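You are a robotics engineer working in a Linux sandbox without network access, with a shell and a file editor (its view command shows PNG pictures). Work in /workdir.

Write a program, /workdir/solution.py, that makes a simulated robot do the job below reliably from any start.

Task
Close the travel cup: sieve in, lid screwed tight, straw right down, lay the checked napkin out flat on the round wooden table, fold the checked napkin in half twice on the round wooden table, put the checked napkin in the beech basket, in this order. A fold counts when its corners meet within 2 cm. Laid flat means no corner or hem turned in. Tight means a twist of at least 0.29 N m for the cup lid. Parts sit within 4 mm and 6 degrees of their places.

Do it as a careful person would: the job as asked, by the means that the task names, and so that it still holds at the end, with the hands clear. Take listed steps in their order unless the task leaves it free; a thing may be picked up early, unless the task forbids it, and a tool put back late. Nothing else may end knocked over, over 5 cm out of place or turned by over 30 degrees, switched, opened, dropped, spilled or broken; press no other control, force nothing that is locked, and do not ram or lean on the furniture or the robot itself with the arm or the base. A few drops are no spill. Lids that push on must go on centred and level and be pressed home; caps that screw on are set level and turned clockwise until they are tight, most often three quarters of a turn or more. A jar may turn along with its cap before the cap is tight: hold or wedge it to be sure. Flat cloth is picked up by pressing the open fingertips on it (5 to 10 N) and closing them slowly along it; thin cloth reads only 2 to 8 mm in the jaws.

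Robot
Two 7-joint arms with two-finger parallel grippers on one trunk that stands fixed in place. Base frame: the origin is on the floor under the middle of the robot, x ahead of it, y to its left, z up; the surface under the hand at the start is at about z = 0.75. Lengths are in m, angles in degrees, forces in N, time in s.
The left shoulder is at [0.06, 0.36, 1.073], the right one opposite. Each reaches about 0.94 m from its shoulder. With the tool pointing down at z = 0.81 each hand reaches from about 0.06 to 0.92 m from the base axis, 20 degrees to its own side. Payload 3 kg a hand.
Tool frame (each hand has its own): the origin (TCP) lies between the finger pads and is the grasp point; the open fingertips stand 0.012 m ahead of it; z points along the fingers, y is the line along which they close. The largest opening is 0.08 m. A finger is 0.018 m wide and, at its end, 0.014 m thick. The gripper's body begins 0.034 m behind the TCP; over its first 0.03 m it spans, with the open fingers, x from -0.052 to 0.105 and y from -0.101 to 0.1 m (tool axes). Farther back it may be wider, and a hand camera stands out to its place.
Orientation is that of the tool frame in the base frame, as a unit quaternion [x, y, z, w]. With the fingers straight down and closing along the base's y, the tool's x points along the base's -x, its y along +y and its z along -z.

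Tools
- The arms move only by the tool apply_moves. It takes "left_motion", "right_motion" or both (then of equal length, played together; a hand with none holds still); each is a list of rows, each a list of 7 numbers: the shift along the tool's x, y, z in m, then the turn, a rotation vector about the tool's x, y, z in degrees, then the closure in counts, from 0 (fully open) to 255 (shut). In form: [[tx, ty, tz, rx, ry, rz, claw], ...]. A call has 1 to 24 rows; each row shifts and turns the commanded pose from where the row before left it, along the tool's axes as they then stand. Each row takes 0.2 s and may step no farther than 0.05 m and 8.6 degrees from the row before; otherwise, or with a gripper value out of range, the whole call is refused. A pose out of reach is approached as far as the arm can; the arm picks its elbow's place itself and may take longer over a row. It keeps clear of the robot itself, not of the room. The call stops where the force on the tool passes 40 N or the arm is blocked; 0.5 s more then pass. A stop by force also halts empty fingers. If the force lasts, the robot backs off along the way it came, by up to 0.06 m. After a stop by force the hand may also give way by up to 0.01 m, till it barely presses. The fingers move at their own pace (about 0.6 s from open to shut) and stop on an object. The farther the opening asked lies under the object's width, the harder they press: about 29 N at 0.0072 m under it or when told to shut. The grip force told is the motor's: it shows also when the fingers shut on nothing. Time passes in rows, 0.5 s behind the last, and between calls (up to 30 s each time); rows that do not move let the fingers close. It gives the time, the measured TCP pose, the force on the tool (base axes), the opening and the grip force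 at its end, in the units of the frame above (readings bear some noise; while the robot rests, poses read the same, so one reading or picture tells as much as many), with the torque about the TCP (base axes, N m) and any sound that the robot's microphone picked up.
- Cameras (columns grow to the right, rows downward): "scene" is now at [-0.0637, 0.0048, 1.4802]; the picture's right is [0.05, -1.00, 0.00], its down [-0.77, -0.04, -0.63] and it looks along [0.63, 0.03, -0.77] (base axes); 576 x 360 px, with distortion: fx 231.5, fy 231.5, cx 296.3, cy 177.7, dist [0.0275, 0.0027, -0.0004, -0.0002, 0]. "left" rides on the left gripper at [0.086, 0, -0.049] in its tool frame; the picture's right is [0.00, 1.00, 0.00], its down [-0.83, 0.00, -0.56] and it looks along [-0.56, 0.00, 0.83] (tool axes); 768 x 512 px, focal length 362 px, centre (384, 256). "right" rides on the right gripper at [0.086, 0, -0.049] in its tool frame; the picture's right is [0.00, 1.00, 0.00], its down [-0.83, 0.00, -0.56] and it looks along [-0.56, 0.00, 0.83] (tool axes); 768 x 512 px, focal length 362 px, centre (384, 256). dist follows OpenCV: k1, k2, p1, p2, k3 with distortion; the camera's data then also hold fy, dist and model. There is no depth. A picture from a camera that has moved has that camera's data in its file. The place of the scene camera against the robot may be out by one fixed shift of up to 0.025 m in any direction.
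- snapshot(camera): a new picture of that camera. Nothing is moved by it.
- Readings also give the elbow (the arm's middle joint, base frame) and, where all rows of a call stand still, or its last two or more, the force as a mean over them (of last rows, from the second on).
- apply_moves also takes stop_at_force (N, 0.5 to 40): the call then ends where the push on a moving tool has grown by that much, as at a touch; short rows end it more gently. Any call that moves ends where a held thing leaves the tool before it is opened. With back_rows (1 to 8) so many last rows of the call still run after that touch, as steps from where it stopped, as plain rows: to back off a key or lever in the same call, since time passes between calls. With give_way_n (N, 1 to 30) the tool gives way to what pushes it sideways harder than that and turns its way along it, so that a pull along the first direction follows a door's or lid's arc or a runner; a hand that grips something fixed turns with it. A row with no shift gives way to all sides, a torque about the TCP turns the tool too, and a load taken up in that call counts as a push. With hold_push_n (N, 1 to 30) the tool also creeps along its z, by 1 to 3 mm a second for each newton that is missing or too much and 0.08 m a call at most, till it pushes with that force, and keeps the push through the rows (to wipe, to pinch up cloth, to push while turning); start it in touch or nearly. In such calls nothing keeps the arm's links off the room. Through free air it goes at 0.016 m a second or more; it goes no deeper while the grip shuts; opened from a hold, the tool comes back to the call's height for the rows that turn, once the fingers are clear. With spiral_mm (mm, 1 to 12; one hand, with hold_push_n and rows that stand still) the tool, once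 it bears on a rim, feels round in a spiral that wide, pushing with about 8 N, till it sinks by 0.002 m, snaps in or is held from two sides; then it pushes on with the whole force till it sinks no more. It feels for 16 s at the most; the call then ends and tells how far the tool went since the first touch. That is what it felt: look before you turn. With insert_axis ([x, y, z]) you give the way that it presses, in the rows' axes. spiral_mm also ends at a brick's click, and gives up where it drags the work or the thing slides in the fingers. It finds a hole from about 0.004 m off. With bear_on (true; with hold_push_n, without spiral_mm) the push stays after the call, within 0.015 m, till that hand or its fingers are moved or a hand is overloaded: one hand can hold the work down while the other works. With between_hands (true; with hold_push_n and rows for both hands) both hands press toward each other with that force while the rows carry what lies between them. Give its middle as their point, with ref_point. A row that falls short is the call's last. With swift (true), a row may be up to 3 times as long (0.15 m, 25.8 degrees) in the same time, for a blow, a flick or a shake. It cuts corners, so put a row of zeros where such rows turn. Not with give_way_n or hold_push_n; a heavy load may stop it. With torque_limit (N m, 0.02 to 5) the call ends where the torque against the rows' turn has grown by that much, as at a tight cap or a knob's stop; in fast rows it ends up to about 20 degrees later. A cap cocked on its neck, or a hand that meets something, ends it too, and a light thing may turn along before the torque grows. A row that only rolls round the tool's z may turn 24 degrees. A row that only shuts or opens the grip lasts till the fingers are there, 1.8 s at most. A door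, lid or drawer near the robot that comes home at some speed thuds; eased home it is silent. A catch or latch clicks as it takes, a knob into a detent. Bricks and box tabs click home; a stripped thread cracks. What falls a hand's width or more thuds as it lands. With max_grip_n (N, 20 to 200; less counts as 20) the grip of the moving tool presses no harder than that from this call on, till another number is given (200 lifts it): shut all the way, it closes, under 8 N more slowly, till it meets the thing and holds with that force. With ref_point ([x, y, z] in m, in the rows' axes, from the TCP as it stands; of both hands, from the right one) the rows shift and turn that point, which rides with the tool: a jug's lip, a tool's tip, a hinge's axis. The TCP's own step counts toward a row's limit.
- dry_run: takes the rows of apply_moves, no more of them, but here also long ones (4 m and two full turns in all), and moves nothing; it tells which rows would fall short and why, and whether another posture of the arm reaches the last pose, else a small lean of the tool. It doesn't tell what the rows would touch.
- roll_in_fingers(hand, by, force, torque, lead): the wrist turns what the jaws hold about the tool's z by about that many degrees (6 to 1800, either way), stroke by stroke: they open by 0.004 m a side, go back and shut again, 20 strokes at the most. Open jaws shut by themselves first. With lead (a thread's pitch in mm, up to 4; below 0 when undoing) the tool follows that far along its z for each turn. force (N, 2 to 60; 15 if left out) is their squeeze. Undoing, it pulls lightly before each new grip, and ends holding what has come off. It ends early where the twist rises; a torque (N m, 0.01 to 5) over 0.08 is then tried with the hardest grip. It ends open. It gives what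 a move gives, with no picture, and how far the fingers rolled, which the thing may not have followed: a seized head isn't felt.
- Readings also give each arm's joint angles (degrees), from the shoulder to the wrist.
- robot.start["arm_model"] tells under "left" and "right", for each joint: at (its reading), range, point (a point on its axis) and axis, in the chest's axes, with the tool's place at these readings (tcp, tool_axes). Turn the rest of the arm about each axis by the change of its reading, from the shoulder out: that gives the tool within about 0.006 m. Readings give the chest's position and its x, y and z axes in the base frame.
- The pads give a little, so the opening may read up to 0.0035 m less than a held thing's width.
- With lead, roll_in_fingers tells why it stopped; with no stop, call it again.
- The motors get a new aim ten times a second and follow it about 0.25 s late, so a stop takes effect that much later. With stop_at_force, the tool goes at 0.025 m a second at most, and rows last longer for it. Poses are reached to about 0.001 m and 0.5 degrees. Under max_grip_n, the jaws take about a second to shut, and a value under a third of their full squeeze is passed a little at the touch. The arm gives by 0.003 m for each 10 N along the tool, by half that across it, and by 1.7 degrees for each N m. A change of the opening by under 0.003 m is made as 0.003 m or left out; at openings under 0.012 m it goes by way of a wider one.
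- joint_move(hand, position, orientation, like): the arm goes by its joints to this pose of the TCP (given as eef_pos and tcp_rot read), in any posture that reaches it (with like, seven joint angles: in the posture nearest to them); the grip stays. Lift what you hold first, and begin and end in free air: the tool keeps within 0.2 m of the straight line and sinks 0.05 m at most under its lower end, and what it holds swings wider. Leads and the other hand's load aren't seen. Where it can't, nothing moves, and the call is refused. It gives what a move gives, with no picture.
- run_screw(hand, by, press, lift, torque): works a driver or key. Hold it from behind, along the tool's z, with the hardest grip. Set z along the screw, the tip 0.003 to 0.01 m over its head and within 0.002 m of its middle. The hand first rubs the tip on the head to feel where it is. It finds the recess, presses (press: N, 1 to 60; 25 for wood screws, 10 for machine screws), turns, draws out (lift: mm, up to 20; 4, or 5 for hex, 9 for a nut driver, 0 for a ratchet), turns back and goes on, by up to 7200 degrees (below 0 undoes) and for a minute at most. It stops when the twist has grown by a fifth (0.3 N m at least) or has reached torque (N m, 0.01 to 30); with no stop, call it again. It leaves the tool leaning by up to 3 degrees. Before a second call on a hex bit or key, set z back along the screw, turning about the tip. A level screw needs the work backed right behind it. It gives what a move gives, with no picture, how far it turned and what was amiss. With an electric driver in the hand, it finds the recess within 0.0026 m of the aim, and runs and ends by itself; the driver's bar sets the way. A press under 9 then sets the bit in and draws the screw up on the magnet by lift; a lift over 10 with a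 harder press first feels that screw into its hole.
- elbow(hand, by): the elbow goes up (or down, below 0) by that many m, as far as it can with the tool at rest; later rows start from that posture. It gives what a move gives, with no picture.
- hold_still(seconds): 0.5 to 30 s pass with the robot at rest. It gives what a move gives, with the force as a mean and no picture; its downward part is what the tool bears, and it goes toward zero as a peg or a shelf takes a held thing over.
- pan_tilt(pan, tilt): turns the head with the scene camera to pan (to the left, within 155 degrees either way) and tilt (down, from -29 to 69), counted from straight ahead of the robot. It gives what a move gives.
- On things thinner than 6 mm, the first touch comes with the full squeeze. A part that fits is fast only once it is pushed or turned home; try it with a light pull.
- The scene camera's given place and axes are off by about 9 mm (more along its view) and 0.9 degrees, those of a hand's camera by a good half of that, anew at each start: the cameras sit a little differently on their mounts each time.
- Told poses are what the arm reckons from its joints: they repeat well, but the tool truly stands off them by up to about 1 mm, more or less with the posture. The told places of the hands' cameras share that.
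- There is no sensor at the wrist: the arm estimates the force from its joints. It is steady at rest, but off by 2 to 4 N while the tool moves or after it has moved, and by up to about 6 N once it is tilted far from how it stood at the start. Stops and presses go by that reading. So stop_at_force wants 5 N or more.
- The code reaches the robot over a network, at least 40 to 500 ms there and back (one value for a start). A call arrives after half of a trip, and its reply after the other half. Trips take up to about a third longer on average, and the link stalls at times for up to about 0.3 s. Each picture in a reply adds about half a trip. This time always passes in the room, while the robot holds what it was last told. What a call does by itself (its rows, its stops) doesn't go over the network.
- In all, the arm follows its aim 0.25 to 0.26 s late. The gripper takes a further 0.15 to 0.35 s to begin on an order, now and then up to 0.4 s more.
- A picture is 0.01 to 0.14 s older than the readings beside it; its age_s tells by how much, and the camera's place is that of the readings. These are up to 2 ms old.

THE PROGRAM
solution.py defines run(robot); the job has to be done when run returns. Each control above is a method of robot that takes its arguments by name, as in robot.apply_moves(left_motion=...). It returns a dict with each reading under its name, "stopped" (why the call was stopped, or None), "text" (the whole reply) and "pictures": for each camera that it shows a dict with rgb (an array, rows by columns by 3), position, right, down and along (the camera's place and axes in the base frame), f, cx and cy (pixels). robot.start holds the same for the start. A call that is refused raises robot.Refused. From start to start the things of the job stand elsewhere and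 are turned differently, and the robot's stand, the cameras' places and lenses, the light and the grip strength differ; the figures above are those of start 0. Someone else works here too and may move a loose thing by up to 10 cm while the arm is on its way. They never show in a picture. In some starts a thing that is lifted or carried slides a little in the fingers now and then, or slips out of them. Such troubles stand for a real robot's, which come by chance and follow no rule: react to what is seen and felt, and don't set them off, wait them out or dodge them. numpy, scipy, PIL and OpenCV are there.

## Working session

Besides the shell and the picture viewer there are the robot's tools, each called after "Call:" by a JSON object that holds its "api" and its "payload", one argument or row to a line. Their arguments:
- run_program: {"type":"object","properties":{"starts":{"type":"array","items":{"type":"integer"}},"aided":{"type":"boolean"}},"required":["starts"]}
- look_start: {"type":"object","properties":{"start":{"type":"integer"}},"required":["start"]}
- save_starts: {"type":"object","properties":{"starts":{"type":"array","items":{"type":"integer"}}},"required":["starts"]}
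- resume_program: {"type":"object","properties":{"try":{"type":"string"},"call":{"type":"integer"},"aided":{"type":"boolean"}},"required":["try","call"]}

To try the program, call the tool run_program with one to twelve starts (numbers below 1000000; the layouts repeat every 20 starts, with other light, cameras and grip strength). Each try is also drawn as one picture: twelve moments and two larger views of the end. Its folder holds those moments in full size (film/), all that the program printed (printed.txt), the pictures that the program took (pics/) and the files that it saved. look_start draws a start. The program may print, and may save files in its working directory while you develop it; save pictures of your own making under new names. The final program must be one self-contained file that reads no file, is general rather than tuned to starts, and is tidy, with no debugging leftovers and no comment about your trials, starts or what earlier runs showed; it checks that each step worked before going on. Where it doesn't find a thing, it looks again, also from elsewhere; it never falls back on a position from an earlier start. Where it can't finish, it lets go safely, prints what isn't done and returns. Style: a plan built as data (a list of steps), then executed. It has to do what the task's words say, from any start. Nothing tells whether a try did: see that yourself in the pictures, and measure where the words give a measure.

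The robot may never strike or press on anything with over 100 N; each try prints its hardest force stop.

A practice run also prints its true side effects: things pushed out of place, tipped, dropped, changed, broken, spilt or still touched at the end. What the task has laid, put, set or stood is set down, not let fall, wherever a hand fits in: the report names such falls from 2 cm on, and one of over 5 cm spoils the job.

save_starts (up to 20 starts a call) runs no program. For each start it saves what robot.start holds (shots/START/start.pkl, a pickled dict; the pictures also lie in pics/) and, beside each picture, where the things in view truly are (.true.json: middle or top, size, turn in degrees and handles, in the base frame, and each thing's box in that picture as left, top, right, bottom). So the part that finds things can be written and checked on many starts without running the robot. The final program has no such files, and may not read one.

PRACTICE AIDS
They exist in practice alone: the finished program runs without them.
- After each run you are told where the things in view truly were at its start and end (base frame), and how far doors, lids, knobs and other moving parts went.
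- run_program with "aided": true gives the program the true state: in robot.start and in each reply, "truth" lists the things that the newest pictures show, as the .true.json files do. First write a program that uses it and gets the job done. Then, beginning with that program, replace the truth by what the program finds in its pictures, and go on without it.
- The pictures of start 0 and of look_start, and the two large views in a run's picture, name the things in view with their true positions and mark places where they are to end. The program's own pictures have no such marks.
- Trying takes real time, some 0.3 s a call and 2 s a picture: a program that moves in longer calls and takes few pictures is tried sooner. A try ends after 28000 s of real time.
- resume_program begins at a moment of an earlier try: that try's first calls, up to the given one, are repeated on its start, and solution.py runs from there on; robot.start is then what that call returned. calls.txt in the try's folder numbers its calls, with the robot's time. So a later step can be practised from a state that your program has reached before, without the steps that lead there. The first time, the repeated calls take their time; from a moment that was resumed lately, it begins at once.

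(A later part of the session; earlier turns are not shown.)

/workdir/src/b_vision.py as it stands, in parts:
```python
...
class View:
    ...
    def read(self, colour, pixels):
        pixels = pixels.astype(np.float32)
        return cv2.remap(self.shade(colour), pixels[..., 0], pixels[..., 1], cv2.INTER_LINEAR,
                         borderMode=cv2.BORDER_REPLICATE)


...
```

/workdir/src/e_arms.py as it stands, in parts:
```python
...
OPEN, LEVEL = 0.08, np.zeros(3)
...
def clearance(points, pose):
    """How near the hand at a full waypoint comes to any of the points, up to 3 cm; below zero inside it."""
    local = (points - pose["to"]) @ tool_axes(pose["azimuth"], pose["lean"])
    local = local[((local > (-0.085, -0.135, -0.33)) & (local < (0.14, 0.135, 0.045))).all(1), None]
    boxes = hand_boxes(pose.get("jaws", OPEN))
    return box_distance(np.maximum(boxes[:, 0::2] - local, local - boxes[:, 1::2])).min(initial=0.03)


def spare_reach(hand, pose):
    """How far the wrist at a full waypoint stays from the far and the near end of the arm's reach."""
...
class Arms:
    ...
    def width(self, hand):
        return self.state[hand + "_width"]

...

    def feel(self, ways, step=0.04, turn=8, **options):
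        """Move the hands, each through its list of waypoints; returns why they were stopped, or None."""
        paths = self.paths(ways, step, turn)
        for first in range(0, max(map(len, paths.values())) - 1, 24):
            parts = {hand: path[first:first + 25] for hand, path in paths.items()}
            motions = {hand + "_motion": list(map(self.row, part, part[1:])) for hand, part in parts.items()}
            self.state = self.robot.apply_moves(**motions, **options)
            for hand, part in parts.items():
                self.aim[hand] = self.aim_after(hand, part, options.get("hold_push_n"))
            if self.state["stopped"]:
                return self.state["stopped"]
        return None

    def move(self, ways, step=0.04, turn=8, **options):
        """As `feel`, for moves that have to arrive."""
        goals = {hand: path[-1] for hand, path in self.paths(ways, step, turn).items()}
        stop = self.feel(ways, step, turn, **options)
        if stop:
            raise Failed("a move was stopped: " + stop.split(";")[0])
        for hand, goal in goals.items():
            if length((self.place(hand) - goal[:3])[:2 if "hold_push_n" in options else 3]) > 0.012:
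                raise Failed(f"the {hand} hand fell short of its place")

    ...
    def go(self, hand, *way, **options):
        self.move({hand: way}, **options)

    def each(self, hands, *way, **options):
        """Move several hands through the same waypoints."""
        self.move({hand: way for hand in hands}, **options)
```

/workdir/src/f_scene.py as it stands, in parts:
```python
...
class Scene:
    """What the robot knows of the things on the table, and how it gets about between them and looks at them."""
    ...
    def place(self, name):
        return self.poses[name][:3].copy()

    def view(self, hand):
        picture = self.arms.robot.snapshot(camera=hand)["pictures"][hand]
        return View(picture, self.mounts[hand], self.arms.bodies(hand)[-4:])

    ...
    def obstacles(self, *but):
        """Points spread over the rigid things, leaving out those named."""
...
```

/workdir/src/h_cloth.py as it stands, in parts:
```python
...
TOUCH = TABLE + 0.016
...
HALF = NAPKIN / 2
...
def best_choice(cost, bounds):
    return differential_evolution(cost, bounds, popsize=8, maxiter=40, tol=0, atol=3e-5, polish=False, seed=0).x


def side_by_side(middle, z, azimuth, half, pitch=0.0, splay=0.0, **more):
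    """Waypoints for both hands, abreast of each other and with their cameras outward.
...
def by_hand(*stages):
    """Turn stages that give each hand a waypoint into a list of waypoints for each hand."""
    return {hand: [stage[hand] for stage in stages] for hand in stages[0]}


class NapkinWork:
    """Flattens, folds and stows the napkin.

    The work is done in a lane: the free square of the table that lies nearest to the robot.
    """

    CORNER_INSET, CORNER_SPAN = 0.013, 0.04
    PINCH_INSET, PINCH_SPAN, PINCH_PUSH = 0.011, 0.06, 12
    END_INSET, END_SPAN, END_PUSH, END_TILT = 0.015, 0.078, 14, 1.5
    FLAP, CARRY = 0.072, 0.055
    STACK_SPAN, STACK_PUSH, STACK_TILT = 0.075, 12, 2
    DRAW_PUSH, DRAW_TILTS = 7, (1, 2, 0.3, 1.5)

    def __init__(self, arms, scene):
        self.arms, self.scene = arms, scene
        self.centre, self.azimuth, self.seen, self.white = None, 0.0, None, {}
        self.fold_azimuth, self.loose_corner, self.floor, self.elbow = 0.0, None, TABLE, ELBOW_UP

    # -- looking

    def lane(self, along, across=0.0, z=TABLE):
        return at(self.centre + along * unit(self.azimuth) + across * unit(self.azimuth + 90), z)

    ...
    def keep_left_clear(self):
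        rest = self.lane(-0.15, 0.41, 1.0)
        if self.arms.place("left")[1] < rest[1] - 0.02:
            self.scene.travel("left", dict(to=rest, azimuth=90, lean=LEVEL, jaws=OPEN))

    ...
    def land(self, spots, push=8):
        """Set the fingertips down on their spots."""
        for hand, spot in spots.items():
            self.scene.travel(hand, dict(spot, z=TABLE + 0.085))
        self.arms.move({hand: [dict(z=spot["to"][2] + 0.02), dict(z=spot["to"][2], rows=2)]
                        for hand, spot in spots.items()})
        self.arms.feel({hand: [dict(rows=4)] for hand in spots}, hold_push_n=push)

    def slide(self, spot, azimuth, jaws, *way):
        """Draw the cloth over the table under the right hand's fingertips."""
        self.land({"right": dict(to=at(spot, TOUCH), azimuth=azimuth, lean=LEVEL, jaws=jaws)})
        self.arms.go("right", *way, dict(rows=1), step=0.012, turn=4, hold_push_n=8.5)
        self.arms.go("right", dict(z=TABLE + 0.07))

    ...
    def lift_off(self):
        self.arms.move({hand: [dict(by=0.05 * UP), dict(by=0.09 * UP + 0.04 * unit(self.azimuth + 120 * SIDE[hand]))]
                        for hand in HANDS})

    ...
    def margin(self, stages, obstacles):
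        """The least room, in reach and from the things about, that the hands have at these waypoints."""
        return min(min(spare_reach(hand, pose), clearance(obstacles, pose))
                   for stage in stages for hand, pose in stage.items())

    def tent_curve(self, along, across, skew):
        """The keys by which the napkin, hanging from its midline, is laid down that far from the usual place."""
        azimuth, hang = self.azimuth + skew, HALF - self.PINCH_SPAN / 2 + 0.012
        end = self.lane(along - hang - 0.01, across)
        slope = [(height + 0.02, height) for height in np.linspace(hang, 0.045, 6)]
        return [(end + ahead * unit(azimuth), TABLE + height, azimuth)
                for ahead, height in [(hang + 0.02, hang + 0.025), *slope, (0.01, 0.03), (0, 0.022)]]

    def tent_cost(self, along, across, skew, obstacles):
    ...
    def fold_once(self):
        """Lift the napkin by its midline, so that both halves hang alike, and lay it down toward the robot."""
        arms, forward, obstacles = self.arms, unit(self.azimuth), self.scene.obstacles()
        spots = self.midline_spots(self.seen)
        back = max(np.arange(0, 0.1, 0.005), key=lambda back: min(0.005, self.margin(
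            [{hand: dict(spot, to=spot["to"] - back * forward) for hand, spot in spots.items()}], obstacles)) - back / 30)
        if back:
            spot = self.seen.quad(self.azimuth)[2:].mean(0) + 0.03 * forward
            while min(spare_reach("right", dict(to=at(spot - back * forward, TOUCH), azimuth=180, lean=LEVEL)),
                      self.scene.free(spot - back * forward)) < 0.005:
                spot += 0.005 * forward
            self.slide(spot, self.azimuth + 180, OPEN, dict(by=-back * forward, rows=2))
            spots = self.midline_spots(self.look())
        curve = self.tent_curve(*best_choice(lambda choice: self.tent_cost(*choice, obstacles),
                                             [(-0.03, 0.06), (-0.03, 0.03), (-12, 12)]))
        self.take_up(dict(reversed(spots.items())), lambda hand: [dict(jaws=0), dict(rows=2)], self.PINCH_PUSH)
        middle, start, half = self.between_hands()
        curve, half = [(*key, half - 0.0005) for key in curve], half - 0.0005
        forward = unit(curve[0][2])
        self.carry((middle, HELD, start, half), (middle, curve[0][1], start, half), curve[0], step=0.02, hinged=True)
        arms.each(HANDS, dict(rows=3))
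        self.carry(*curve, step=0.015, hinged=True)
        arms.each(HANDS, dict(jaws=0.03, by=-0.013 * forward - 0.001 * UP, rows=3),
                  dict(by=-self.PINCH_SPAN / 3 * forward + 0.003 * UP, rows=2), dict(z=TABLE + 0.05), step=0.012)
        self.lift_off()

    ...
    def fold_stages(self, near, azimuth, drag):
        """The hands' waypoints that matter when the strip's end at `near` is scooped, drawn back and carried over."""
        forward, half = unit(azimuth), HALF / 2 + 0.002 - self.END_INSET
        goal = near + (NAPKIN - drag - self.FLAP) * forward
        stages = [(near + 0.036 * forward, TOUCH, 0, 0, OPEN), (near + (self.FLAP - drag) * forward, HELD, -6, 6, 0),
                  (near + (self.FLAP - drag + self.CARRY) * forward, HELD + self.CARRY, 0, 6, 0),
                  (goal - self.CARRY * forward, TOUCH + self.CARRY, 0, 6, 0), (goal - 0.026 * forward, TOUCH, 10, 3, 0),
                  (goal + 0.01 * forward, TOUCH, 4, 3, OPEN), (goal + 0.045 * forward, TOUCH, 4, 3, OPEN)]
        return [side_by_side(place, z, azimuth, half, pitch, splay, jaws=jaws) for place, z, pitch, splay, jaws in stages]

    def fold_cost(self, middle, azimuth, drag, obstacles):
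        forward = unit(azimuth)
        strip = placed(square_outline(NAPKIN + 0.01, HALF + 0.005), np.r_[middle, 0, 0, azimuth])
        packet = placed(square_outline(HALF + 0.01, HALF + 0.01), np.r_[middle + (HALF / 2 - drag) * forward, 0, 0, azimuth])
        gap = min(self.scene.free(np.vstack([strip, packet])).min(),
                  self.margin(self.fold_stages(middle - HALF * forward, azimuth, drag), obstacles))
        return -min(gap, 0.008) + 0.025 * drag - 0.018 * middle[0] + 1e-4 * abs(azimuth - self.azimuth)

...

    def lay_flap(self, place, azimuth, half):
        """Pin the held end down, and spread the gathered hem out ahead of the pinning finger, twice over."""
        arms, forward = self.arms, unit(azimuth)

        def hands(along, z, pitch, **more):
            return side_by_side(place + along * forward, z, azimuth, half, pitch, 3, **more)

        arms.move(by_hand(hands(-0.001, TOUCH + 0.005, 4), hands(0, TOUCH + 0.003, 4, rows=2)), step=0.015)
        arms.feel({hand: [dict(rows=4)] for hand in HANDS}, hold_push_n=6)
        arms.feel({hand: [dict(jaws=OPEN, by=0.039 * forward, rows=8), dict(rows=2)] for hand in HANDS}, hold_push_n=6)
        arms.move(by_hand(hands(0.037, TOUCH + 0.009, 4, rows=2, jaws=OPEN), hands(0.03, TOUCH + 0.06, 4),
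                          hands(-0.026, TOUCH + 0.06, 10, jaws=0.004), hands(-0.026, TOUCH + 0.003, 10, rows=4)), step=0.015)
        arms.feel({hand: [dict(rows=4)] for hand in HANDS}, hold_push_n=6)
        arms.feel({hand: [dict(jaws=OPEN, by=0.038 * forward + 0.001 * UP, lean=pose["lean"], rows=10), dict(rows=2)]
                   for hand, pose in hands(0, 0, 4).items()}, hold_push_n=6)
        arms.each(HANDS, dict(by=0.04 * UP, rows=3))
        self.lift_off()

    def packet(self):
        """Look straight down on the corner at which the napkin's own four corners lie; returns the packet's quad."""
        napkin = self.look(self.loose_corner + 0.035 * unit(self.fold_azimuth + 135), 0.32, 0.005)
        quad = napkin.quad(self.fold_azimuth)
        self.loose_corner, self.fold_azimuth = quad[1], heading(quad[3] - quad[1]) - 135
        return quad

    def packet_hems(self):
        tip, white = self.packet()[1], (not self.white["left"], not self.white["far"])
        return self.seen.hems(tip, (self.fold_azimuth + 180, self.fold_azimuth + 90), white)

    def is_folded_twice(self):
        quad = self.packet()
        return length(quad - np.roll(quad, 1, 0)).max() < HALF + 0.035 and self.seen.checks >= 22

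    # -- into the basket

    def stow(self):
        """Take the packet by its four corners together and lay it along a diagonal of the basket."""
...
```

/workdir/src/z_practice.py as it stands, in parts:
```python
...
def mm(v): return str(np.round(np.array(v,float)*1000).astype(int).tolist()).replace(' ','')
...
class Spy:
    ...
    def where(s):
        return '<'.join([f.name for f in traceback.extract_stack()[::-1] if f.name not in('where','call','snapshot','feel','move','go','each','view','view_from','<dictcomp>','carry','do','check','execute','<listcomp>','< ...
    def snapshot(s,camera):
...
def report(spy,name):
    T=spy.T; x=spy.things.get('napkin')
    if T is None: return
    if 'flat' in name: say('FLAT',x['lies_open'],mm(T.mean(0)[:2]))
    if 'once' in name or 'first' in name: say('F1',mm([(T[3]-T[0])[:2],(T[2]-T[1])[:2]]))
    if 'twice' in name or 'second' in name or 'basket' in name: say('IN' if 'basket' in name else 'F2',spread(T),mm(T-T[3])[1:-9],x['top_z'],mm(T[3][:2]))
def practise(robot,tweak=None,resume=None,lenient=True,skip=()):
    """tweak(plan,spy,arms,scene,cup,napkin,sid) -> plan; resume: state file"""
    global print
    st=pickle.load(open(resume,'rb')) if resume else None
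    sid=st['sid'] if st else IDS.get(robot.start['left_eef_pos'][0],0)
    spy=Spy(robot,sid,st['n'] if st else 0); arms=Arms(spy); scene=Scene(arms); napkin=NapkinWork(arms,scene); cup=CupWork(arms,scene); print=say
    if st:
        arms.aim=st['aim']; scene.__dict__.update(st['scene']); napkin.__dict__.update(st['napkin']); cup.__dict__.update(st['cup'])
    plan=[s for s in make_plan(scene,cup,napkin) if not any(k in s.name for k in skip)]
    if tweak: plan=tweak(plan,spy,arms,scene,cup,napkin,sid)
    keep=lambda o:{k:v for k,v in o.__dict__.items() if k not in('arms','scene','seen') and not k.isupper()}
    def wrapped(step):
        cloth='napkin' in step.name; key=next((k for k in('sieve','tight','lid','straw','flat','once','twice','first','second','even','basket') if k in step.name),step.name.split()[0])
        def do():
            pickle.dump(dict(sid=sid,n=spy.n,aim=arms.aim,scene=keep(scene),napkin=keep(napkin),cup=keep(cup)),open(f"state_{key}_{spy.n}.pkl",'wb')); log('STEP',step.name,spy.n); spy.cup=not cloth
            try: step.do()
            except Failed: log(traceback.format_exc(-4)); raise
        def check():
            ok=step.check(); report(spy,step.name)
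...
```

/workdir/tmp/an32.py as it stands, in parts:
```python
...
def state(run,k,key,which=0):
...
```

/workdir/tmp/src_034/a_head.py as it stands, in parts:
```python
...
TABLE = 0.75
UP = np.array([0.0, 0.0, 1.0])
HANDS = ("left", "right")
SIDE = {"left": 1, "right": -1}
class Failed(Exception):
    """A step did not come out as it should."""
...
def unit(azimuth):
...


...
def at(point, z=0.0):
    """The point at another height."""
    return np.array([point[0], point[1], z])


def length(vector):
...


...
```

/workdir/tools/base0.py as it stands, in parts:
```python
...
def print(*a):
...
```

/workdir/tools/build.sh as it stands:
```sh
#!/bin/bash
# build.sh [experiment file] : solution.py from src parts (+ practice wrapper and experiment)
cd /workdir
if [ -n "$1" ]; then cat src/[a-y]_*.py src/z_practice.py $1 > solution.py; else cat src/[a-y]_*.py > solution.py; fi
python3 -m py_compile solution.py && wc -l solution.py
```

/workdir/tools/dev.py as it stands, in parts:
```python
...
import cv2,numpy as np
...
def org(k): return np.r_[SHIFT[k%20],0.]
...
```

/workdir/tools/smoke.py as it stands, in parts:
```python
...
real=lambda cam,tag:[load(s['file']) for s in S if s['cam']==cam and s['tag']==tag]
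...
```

```bash
cd /workdir; cp -r src tmp/src_035
python3 - <<'E'
import re
p='/workdir/src/e_arms.py'; s=open(p).read()
s=s.replace('''    def feel(self, ways, step=0.04, turn=8, **options):
        """Move the hands, each through its list of waypoints; returns why they were stopped, or None."""
        paths = self.paths(ways, step, turn)
        for first''','''    def feel(self, ways, step=0.04, turn=8, **options):
        """Move the hands, each through its list of waypoints; returns why they were stopped, or None."""
        return self.follow(self.paths(ways, step, turn), **options)

    def follow(self, paths, **options):
        for first''')
s=s.replace('''    def move(self, ways, step''','''    def press(self, ways, push, step=0.04, turn=8, **options):
        """As `feel`, bearing down with that force all the way, and going on from wherever a jolt ends the move."""
        paths, weights = self.paths(ways, step, turn), np.array([1, 1, 0, 0.002, 0.002, 0.002, 1])
        for _ in range(5):
            if not self.follow(paths, hold_push_n=push, **options):
                return
            done = min(length((np.array(path[:-1]) - self.aim[hand]) * weights).argmin() for hand, path in paths.items())
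            for hand, path in paths.items():
                rise = (self.aim[hand] - path[done]) * (weights == 0)
                paths[hand] = [self.aim[hand]] + [aim + rise for aim in path[done + 1:]]
        raise Failed("the fingers keep catching on the cloth")

    def move(self, ways, step''')
open(p,'w').write(s)
p='/workdir/src/h_cloth.py'; s=open(p).read()
s=s.replace('''        self.arms.feel({hand: [dict(rows=4)] for hand in spots}, hold_push_n=push)
''','''        self.arms.press({hand: [dict(rows=4)] for hand in spots}, push)
''')
s=s.replace('''        self.arms.go("right", *way, dict(rows=1), step=0.012, turn=4, hold_push_n=8.5)
''','''        self.arms.press({"right": [*way, dict(rows=1)]}, 8.5, step=0.012, turn=4)
''')
s=s.replace('''        slope = [(height + 0.02, height) for height in np.linspace(hang, 0.045, 6)]
        return [(end + ahead * unit(azimuth), TABLE + height, azimuth)
                for ahead, height in [(hang + 0.02, hang + 0.025), *slope, (0.01, 0.03), (0, 0.022)]]
''','''        sweep = [(hang + 0.04, hang + 0.045), (hang + 0.04, hang + 0.015)]
        slope = [(height + 0.016, height) for height in np.linspace(hang - 0.012, 0.045, 6)]
        return [(end + ahead * unit(azimuth), TABLE + height, azimuth)
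                for ahead, height in [*sweep, *slope, (0.01, 0.03), (0, 0.022)]]
''')
s=s.replace('''key=lambda back: min(0.005, self.margin(
            [{hand: dict(spot, to=spot["to"] - back * forward) for hand, spot in spots.items()}], obstacles)) - back / 30)''','''key=lambda back: min(0.003, self.margin(
            [{hand: dict(spot, to=spot["to"] - back * forward) for hand, spot in spots.items()}], obstacles)) - back / 15)''')
s=s.replace("0.015, 0.078, 14, 1.5","0.015, 0.078, 22, 1.5").replace("FLAP, CARRY = 0.072","FLAP, CARRY = 0.065").replace("0.075, 12, 2","0.075, 22, 3.5")
open(p,'w').write(s)
p='/workdir/src/z_practice.py'; s=open(p).read()
s=s.replace("'feel','move',","'feel','follow','press','move',")
open(p,'w').write(s)
E
cat tools/smoke.py; cat src/a_head.py | sed -n 1,87p
```

```text
"""smoke test: kinematic fake robot with a flat rendered table; napkin state from the calling step"""
import sys,os,pickle,json,traceback,time; sys.path.insert(0,'/workdir/tools')
import numpy as np,cv2
from fake import Fake; from vis import load; from snaps import snaps
from scipy.spatial.transform import Rotation as Rot
os.makedirs('/workdir/tmp/dry',exist_ok=True); os.chdir('/workdir/tmp/dry'); os.system('rm -f log.txt snaps.jsonl')
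G={}; exec(compile(open('/workdir/solution.py').read(),'solution.py','exec'),G)
k=int(sys.argv[1]); O=np.r_[G['SHIFT'][k],0]; S=snaps(f'/workdir/runs/032_start{k}')
mount=pickle.load(open('/workdir/tmp/cal021b.pkl','rb'))
real=lambda cam,tag:[load(s['file']) for s in S if s['cam']==cam and s['tag']==tag]
class F(Fake):
    near={}; rect=None; draped=1e9
    def __init__(s,k):
        super().__init__(k); s.worst=1
    def apply_moves(s,**kw):
        for h in('left','right'):
            if h+'_motion' in kw:
                p=np.array(s.st[h+'_eef_pos']); R=Rot.from_quat(s.st[h+'_tcp_rot'])
                for r in kw[h+'_motion']:
                    p=p+R.apply(r[:3]); R=R*Rot.from_rotvec(r[3:6],degrees=True); f=R.as_matrix()[:,2]; w=p-0.207*f-G['SHOULDER'][h]
                    sp=min(0.719-np.hypot(w@f,np.linalg.norm(np.cross(w,f))-0.088),np.hypot(w@f,np.linalg.norm(np.cross(w,f))-0.088)-0.21)
                    if sp<0.0: print('\nREACH',h,round(sp,3),np.round(p-O,3),[x.name for x in traceback.extract_stack()[-8:-1]]); break
                    sc=G.get('SC')
                    if sc and 'block' in sc.poses and (step:=[x.name for x in traceback.extract_stack()]) :
                        q=((sc.obstacles()-p)@R.as_matrix())[:,None]; B=G['hand_boxes'](0.08*(1-r[6]/255)); c=np.linalg.norm(np.maximum(np.maximum(B[:,0::2]-q,q-B[:,1::2]),0),axis=2).min()
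                        key=h[0]+':'+'<'.join(x for x in step[::-1] if x not in('apply_moves','call','feel','move','go','each','practise','run','<module>','sl','dr','do','execute'))
                        if c<min(0.014,s.near.get(key,(1,))[0]): s.near[key]=(round(float(c),4),G['mm'](p-O))
        return super().apply_moves(**kw)
    def joint_move(s,**k): return dict(s.st)
    def snapshot(s,camera):
        names=[f.name for f in traceback.extract_stack()]; fr={f.f_code.co_name:f for f,_ in traceback.walk_stack(None)}
        if camera=='scene': return dict(pictures={camera:load(f'/workdir/shots/{k}/pics/000_scene.png')})
        if 'survey' in names: return dict(pictures={camera:s.q[camera].pop(0)})
        if 'flatten' in names and s.st['time']<s.draped: return dict(pictures={camera:real('right','')[0 if 'look' in names else -1]})
        n=G['NW']
        if 'flatten' in names: s.rect=(n.lane(-0.02),.33,.33,0)
        if 'is_flat' in names: s.rect=(n.lane(0),.33,.33,0)
        if 'fold_once' in names: s.rect=(n.lane(-fr['fold_once'].f_locals['back']),.33,.33,0)
        if 'is_folded_once' in names: s.rect=(n.lane(-0.095),.168,.33,0)
        if 'fold_twice' in names and 'look' in names: s.rect=(s.slid,.33,.168,n.fold_azimuth)
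        if 'fold_twice' in names and 'look' not in names: s.rect=(s.slid+(0.0825-fr['fold_twice'].f_locals['drag'])*G['unit'](n.fold_azimuth),.165,.165,n.fold_azimuth)
        if n.floor>.75: s.rect=(n.scene.place('basket'),.165,.165,n.fold_azimuth)
        p=np.array(s.st[camera+'_eef_pos']); R=Rot.from_quat(s.st[camera+'_tcp_rot']).as_matrix()
        c=dict(position=p+R@[0.086,0,-0.049],right=R[:,1],down=R@[-0.827,0,-0.5622],along=R@[-0.5622,0,0.827],f=362.5,cx=384.,cy=256.,rgb=np.zeros((512,768,3)))
        v=G['View'](c,n.scene.mounts[camera]); px=np.stack(np.meshgrid(np.arange(768.),np.arange(512.)),-1); im=np.zeros((512,768,3),np.uint8)+np.uint8([180,115,85])
        P=v.points(px,.751)-s.rect[0]; a=P@G['unit'](s.rect[3])+s.rect[1]/2; b=P@G['unit'](s.rect[3]+90)+s.rect[2]/2; m=(a>0)&(a<s.rect[1])&(b>0)&(b<s.rect[2])
        im[m]=(215,220,205); im[m&(a%.033<.0225)&(b%.033<.0225)]=(85,160,100)
        P=np.abs(v.points(px,.788)-O-(.651,-.656,0)); im[(P[...,0]<.116)&(P[...,1]<.116)&~m]=(200,140,70); c["rgb"]=im; cv2.imwrite("last.png",im[:,:,::-1])
        return dict(pictures={camera:c})
f=F(k); slide=G['NapkinWork'].slide
def sl(self,*a): slide(self,*a); f.slid=G['at'](self.arms.place('right'),.751)
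G['NapkinWork'].slide=sl; drape=G['NapkinWork'].drape
def dr(self): drape(self); f.draped=0
G['NapkinWork'].drape=dr
bodies=G['Arms'].bodies; view=G['Scene'].view
def vw(self,hand):
    v=view(self,hand); G['SC']=self
    if 'block' in self.poses:
        for n,z in(('sieve',.889),('lid',.893),('straw',.948)): self.poses[n][:3]=G['at'](self.place('cup'),z)
    if np.linalg.norm(v.position-self.arms.place(hand)-self.arms.axes(hand)@[0.086,0,-0.049])>0.018: v.fingers=[]
    return v
G['Scene'].view=vw
init=G['NapkinWork'].__init__
def ini(self,*a): init(self,*a); G['NW']=self
G['NapkinWork'].__init__=ini; tc=G['Napkin'].top_corner; cnt=[0]
def top(self,tip,inward,w):
    tc(self,tip,inward,w); cnt[0]+=1; big=cnt[0]%12; return tip+(.02 if big<5 else .004)*G['unit'](inward[0])+(.012 if big<7 else .002)*G['unit'](inward[1]),.9
G['Napkin'].top_corner=top
import glob
def survey(self):
    self.__dict__.update(pickle.load(open(glob.glob(f'/workdir/runs/032_start{k}/state_flat_*.pkl')[0],'rb'))['scene']); self.travel('left',G['PARK']['left'])
G['Scene'].survey=survey
def flatten(self): self.choose_lane(); f.draped=0; self.look()
G['NapkinWork'].flatten=flatten
G['SKIP']=('sieve','lid','straw'); t=time.time(); G['run'](f); print('\nrobot time',round(f.st['time']),'cpu',round(time.time()-t))
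for k_,v_ in f.near.items(): print('NEAR',k_,v_)
if len(sys.argv)>2: n=G['NW']; print(n.seen.quad(0)-O,n.seen.whole,n.seen.checks,{k:np.round(v[:3]-O,3) for k,v in n.scene.poses.items()})
"""Close the travel cup, then flatten, fold and stow the checked napkin.

Lengths are in metres, angles in degrees, forces in newtons, places in the base frame.
"""
import itertools
import re
from collections import Counter, namedtuple
from contextlib import suppress
from functools import partial

import cv2
import numpy as np
from scipy import ndimage
from scipy.optimize import differential_evolution, least_squares
from scipy.sparse import coo_matrix
from scipy.sparse.csgraph import connected_components
from scipy.spatial.transform import Rotation

TABLE = 0.75
UP = np.array([0.0, 0.0, 1.0])
HANDS = ("left", "right")
SIDE = {"left": 1, "right": -1}


class Failed(Exception):
    """A step did not come out as it should."""


# ---------------------------------------------------------------- geometry

def unit(azimuth):
    return np.array([np.cos(np.radians(azimuth)), np.sin(np.radians(azimuth)), 0.0])


def heading(vector):
    return np.degrees(np.arctan2(vector[1], vector[0]))


def wrap(angle, middle=0.0, period=360.0):
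    return (angle - middle + period / 2) % period - period / 2 + middle


def at(point, z=0.0):
    """The point at another height."""
    return np.array([point[0], point[1], z])


def length(vector):
    return np.linalg.norm(vector, axis=-1)


def normed(vector):
    return vector / np.maximum(length(vector), 1e-12)[..., None]


def box_distance(beyond):
    """The signed distance from a box, given how far a point lies beyond its faces along each axis."""
    return length(np.maximum(beyond, 0)) + np.minimum(beyond.max(-1), 0)


def circles(*rings, count=48):
    """Points on level circles about the z axis, each given as (radius, height)."""
    return np.array([radius * unit(a) + z * UP for radius, z in rings for a in np.arange(count) * 360 / count])


def rectangle(long, wide, rounding):
    """Points on the corners of a level, rounded rectangle."""
    arc = circles((rounding, 0.0), count=16)
    shifts = [(x * (long / 2 - rounding), y * (wide / 2 - rounding), 0) for x in (-1, 1) for y in (-1, 1)]
    return np.vstack([arc + shift for shift in shifts])


def placed(points, pose):
    """The points of a body at a pose: a shift and a rotation vector in degrees."""
    return Rotation.from_rotvec(pose[3:], degrees=True).apply(points) + pose[:3]


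def hull(points, flat, count):
    """Evenly spread points and outward normals of the convex outline of `flat`, the 2-d image of `points`."""
    order = cv2.convexHull(flat.astype(np.float32), returnPoints=False)[:, 0]
    order = np.r_[order, order[0]]
    sides = np.diff(flat[order], axis=0)
    run = np.r_[0, np.cumsum(length(sides))]
    marks = (np.arange(count) + 0.5) / count * run[-1]
    normals = normed(sides[np.searchsorted(run, marks) - 1] @ [[0, -1], [1, 0]])
    return np.stack([np.interp(marks, run, column) for column in points[order].T], 1), normals
```

```bash
cd /workdir; cat tmp/fc1.py | head -30; cat > tmp/fc2.py <<'E'
import sys,json; sys.path.insert(0,'/workdir/tmp')
from an32 import *
for k in (0,1,4,5,9,10,15):
    st=state('035',k,'once'); O=org(k); sc=Scene(None); sc.__dict__.update(st['scene']); n=NapkinWork(None,sc); n.__dict__.update(st['napkin'])
    for nm,z in(('sieve',.889),('lid',.893),('straw',.948)): sc.poses[nm][:3]=at(sc.place('cup'),z)
    ob=sc.obstacles(); ob=ob[length((ob-n.centre)[:,:2])<.35]; t=time.time()
    c=best_choice(lambda c:n.fold_cost(n.lane(c[0],c[1]),n.azimuth+c[2],c[3],ob),[(-0.04,0.12),(-0.09,0.09),(-12,12),(0,0.2)]); t=time.time()-t
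    mid=n.lane(c[0],c[1]); az=n.azimuth+c[2]; S=n.fold_stages(mid-HALF*unit(az),az,c[3])
    print(k,mm(mid[:2]-O[:2],0),round(az,1),'drag',round(c[3],3),f'{t:.1f}s','Lend',mm(S[-1]['left']['to'][:2]-O[:2],0),'reachL',mm([spare_reach('left',s['left']) for s in S],0),'reachR',mm([spare_reach('right',s['right']) for s in S],0),'clL',mm([clearance(ob,s['left']) for s in S],0))
E
python3 tmp/fc2.py
```

```text
import sys; sys.path.insert(0,"/workdir/tmp")
from an32 import *
for k in (10,0,15,5,1):
    O=org(k); sc=Scene(None); n=NapkinWork(None,sc)
    for nm,p in dict(table=(.833,-.381,.75),tray=(.656,-.101,.761),basket=(.651,-.656,.788),cup=(.611,-.141,.874),sieve=(.611,-.141,.889),lid=(.611,-.141,.893),straw=(.711,-.056,.944)).items(): sc.note(nm,np.r_[p+O,0,0,0])
    sc.poses['straw'][:3]=(.611,-.141,.948)+O
    n.centre=np.array((.549,-.365,.75))+O; ob=sc.obstacles(); ob=ob[length((ob-n.centre)[:,:2])<.35]
    f=lambda c:n.fold_cost(n.lane(c[0],c[1]),c[2],c[3],ob); B=[(-0.04,0.12),(-0.09,0.09),(-12,12),(0,0.2)]
    t=time.time(); c=best_choice(f,B); t=time.time()-t; St=n.fold_stages(n.lane(c[0],c[1])-HALF*unit(c[2]),c[2],c[3])
    print(k,np.round(c,3),round(f(c),5),round(t,1),'reach',[mm([spare_reach(h,s[h]) for s in St],0) for h in HANDS],'clear',[mm([clearance(ob,s[h]) for s in St],0) for h in HANDS],'scoop',mm(St[0]['right']['to'],0))
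0 [537,-338] 1.7 drag 0.111 4.9s Lend [568,-268] reachL [78,124,116,72,58,29,8] reachR [69,8,28,117,128,177,211] clL [30,30,30,30,30,30,9]
1 [530,-357] 0.1 drag 0.07 4.1s Lend [605,-288] reachL [126,155,142,83,70,33,8] reachR [105,81,104,195,204,248,214] clL [30,30,30,30,30,19,8]
4 [532,-357] -0.0 drag 0.074 4.0s Lend [603,-288] reachL [109,140,129,78,64,31,8] reachR [59,31,53,144,154,205,239] clL [30,30,30,30,30,21,8]
5 [556,-282] -0.9 drag 0.171 4.1s Lend [531,-212] reachL [51,132,122,72,59,27,5] reachR [129,11,31,122,133,183,217] clL [30,30,30,30,30,9,5]
9 [540,-343] 0.1 drag 0.116 4.3s Lend [569,-274] reachL [91,144,133,79,66,31,8] reachR [113,46,68,159,169,220,250] clL [30,30,30,30,30,30,9]
10 [615,-352] 0.2 drag 0.001 5.4s Lend [759,-282] reachL [165,157,143,83,71,34,8] reachR [45,86,109,200,209,243,209] clL [30,30,9,11,28,30,30]
15 [552,-284] -0.0 drag 0.165 4.2s Lend [532,-214] reachL [62,146,134,78,65,30,6] reachR [173,58,81,172,182,233,237] clL [30,30,30,30,30,10,6]
```

```bash
cd /workdir; python3 - <<'E'
p='/workdir/src/h_cloth.py'; s=open(p).read()
a=s.index('    def lay_flap('); b=s.index('    def packet(self)')
s=s[:a]+'''    def lay_flap(self, place, azimuth, half):
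        """Pin the held end down, let go of it, and spread the gathered hem out."""
        arms, forward = self.arms, unit(azimuth)

        def hands(along, z, pitch, **more):
            return side_by_side(place + along * forward, z, azimuth, half, pitch, 3, **more)

        arms.move(by_hand(hands(-0.001, TOUCH + 0.005, 4), hands(0, TOUCH + 0.003, 4, rows=2)), step=0.015)
        arms.press({hand: [dict(rows=4)] for hand in HANDS}, 6)
        arms.press({hand: [dict(jaws=0.06, by=0.029 * forward + 0.001 * UP, rows=6), dict(rows=2)] for hand in HANDS}, 6)
        arms.move(by_hand(hands(0.028, TOUCH + 0.009, 4, rows=2, jaws=0.06), hands(0.02, TOUCH + 0.06, 4)), step=0.015)
        self.spread(hands(0, TOUCH + 0.003, 0), forward)
        self.lift_off()

    def spread(self, spots, forward):
        """Walk the fingers over a rolled hem: one pins the cloth while the other sweeps on just above it.

        A stance gives how far ahead of their spot the two fingers are, and their lean toward `forward`.
        """
        arms = self.arms

        def stance(spot, behind, ahead, pitch, rows=1):
            slope, jaws = np.sin(np.radians(pitch)), ahead - behind
            shift = (behind + jaws / 2 - 0.012 * slope) * forward + (jaws / 2 + 0.01) * abs(slope) * UP
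            return dict(spot, to=spot["to"] + shift, lean=spot["lean"] + pitch * forward, jaws=jaws, rows=rows)

        first = {hand: stance(spot, *self.STANCES[0]) for hand, spot in spots.items()}
        arms.move({hand: [dict(pose, z=TOUCH + 0.06), dict(pose, z=pose["to"][2] + 0.015), dict(pose, rows=2)]
                   for hand, pose in first.items()}, step=0.025)
        arms.press({hand: [dict(rows=4)] for hand in spots}, 7)
        spots = {hand: dict(spot, to=spot["to"] + (arms.aim[hand][2] - first[hand]["to"][2]) * UP)
                 for hand, spot in spots.items()}
        arms.press({hand: [stance(spot, *key) for key in self.STANCES[1:]] for hand, spot in spots.items()}, 7)
        arms.each(spots, dict(by=0.01 * UP), dict(z=TOUCH + 0.06))

'''+s[b:]
s=s.replace('''    DRAW_PUSH, DRAW_TILTS''','''    STANCES = [(-0.05, -0.046, 8), (-0.05, -0.01, 6, 4), (-0.05, 0.03, 3.5, 5), (-0.05, 0.03, 3.5), (-0.05, 0.03, 0),
               (-0.05, 0.03, -5, 2), (0, 0.03, -8, 5), (0, 0.03, -8), (0, 0.03, 0, 2), (0, 0.03, 6, 2), (0, 0.055, 3, 4),
               (0, 0.055, 3), (0, 0.055, 0), (0, 0.055, -2), (0, 0.055, -2, 4)]
    DRAW_PUSH, DRAW_TILTS''')
s=s.replace('''(goal - self.CARRY * forward, TOUCH + self.CARRY, 0, 6, 0), (goal - 0.026 * forward, TOUCH, 10, 3, 0),
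                  (goal + 0.01 * forward, TOUCH, 4, 3, OPEN), (goal + 0.045 * forward, TOUCH, 4, 3, OPEN)]''','''(goal - self.CARRY * forward, TOUCH + self.CARRY, 0, 6, 0), (goal - 0.05 * forward, TOUCH, 8, 3, 0),
                  (goal + 0.015 * forward, TOUCH, -8, 3, 0.03), (goal + 0.04 * forward, TOUCH, 0, 3, 0.06)]''')
s=s.replace("forward, half = unit(azimuth), HALF / 2 + 0.002 - self.END_INSET","forward, half = unit(azimuth), HALF / 2 + 0.005 - self.END_INSET")
s=s.replace('''[dict(by=0.05 * UP), dict(by=0.09 * UP + 0.04 * unit(self.azimuth + 120 * SIDE[hand]))]''','''[dict(by=0.05 * UP), dict(by=0.09 * UP + 0.04 * unit(self.azimuth + 135 * SIDE[hand]))]''')
open(p,'w').write(s)
E
cat > tmp/x36.py <<'E'

# end push, tilt; one-hand spread; stack push, tilt
V={0:(22,1.5,0,22,3.5),2:(28,1.5,0,22,2.5),3:(22,1,1,28,3.5),6:(22,2.2,0,22,4.5),8:(28,1,1,22,3.5),14:(22,1.5,0,28,2.5),
   1:(22,1.5,1,22,3.5),4:(28,2.2,0,22,2.5),5:(22,1.5,0,22,3.5),9:(22,2.2,1,28,3.5),10:(28,1.5,0,22,3.5),15:(22,1,0,22,4.5)}
def virtual(scene):
    ob=scene.obstacles
    def obstacles(*but):
        keep=dict(scene.poses); real=ob(*but)
        for nm,z in(('sieve',.889),('lid',.893),('straw',.948)): scene.poses[nm]=np.r_[at(scene.place('cup'),z),0,0,0]
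        both=np.vstack([ob(*but),real[real[:,2]>.9]]); scene.poses.update(keep); return both
    scene.obstacles=obstacles; scene.watch=lambda *a:None
def tweak(plan,spy,arms,scene,cup,n,sid):
    n.END_PUSH,n.END_TILT,one,n.STACK_PUSH,n.STACK_TILT=V[sid]; virtual(scene)
    def both():
        for h in HANDS: scene.view(h)
    carry,spread_,smooth,grip=n.carry,n.spread,n.smooth,n.check_grip
    def tent(*keys,**k):
        if k.get('step')==.015 and k.get('hinged'): both(); carry(*keys[:3],**k); both(); carry(*keys[2:],**k)
        else: carry(*keys,**k)
    def sp(spots,forward):
        both()
        if not one: spread_(spots,forward); both(); return
        n.lift_off(); n.keep_left_clear()
        for h in HANDS: spread_({'right':dict(spots['right'],to=spots[h]['to'],lean=LEVEL)},forward) if not arms.go('right',dict(z=TOUCH+.07)) else 0; scene.view('right')
        n.lift_off=lambda:arms.go('right',dict(by=.1*UP))
    def sm(az,side):
        n.packet(); report(spy,'basket'); smooth(az,side)
    def cg(hands=HANDS):
        if not all(.0008<arms.width(h)<.016 for h in hands): raise Failed('the cloth is not in the jaws')
        if n.loose_corner is not None: scene.view('right')
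    n.carry,n.spread,n.smooth,n.check_grip=tent,sp,sm,cg
    return plan
def run(robot): practise(robot,tweak,skip=SKIP)
SKIP=('sieve','lid','straw','even')
E
sed -i "s/G\['SKIP'\]=('sieve','lid','straw');/G['SKIP']=G.get('SKIP') or ('sieve','lid','straw');/" tools/smoke.py; tools/build.sh tmp/x36.py; for k in 0 10 5; do python3 tools/smoke.py $k 2>&1 | tail -12; grep "SAY" tmp/dry/log.txt | tr '\n' ' '; done
```

```text
1886 solution.py

robot time 0 cpu 0
SAY 0 SAY CRASH AttributeError("Can't get local object 'virtual.<locals>.obstacles'") SAY CRASH AttributeError("Can't get local object 'virtual.<locals>.obstacles'") 
robot time 0 cpu 0
SAY 10 SAY CRASH AttributeError("Can't get local object 'virtual.<locals>.obstacles'") SAY CRASH AttributeError("Can't get local object 'virtual.<locals>.obstacles'") 
robot time 0 cpu 0
SAY 5 SAY CRASH AttributeError("Can't get local object 'virtual.<locals>.obstacles'") SAY CRASH AttributeError("Can't get local object 'virtual.<locals>.obstacles'") 
```

```bash
cd /workdir; sed -i "s/if k not in('arms','scene','seen') and not k.isupper()}/if k not in('arms','scene','seen') and not k.isupper() and not callable(v)}/" src/z_practice.py; sed -i "s/if 'fold_twice' in names and 'look' not in names: s.rect/if 'fold_twice' in names and 'look' not in names and 'drag' in fr['fold_twice'].f_locals: s.rect/" tools/smoke.py; tools/build.sh tmp/x36.py; for k in 0 10 5 3; do python3 tools/smoke.py $k 2>&1 | tail -9 | cut -c1-170; grep "SAY" tmp/dry/log.txt | tr '\n' ' '; done
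```

```text
1886 solution.py
NEAR r:follow<land<take_up<fold_once (0.0065, '[550,-521,777]')
NEAR l:follow<press<land<take_up<fold_once (0.0075, '[550,-211,767]')
NEAR r:follow<press<land<take_up<fold_once (0.0065, '[550,-521,767]')
NEAR l:follow<take_up<fold_once (0.0079, '[550,-211,767]')
NEAR r:follow<take_up<fold_once (0.0065, '[550,-521,767]')
NEAR l:follow<carry<tent<fold_once (0.01, '[550,-212,851]')
NEAR r:follow<carry<tent<fold_once (0.009, '[550,-520,796]')
NEAR r:follow<lay_in_basket<stow (0.0096, '[712,-718,785]')
NEAR r:follow<smooth<sm<stow (0.0113, '[703,-708,776]')
SAY 0 SAY undone 0 t 3 SAY undone 0 t 157 NEAR l:follow<take_up<fold_once (0.0063, '[549,-210,767]')
NEAR r:follow<take_up<fold_once (0.0056, '[549,-520,767]')
NEAR l:follow<carry<tent<fold_once (0.0068, '[549,-211,796]')
NEAR r:follow<carry<tent<fold_once (0.0081, '[549,-519,796]')
NEAR l:follow<fold_twice (0.0068, '[627,-293,823]')
NEAR l:follow<spread<sp<lay_flap<fold_twice (0.0092, '[643,-292,826]')
NEAR l:follow<press<spread<sp<lay_flap<fold_twice (0.0105, '[643,-292,771]')
NEAR r:follow<lay_in_basket<stow (0.0096, '[712,-718,785]')
NEAR r:follow<smooth<sm<stow (0.0113, '[703,-708,776]')
SAY 10 SAY undone 0 t 3 SAY undone 0 t 155 NEAR r:follow<take_up<fold_once (0.013, '[507,-520,767]')
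NEAR l:follow<carry<tent<fold_once (0.0064, '[507,-211,796]')
NEAR l:follow<press<lay_flap<fold_twice (0.0015, '[510,-211,770]')
NEAR l:follow<lay_flap<fold_twice (0.0015, '[510,-211,773]')
NEAR l:follow<press<spread<sp<lay_flap<fold_twice (0.0007, '[498,-211,772]')
NEAR l:follow<spread<sp<lay_flap<fold_twice (0.0016, '[509,-211,780]')
NEAR l:follow<lift_off<lay_flap<fold_twice (0.0049, '[509,-211,853]')
NEAR r:follow<lay_in_basket<stow (0.0121, '[712,-717,785]')
NEAR r:follow<smooth<sm<stow (0.0113, '[703,-708,776]')
SAY 5 SAY undone 0 t 3 SAY undone 0 t 171 NEAR r:follow<land<take_up<fold_once (0.0043, '[551,-517,777]')
NEAR l:follow<press<land<take_up<fold_once (0.0051, '[551,-208,767]')
NEAR r:follow<press<land<take_up<fold_once (0.0043, '[551,-517,767]')
NEAR l:follow<take_up<fold_once (0.0052, '[551,-208,767]')
NEAR r:follow<take_up<fold_once (0.0043, '[551,-517,767]')
NEAR l:follow<carry<tent<fold_once (0.0057, '[551,-209,796]')
NEAR r:follow<carry<tent<fold_once (0.0068, '[551,-517,796]')
NEAR r:follow<lay_in_basket<stow (0.0096, '[713,-718,785]')
NEAR r:follow<smooth<sm<stow (0.0113, '[703,-708,776]')
SAY 3 SAY undone 0 t 3 SAY undone 0 t 182 
```

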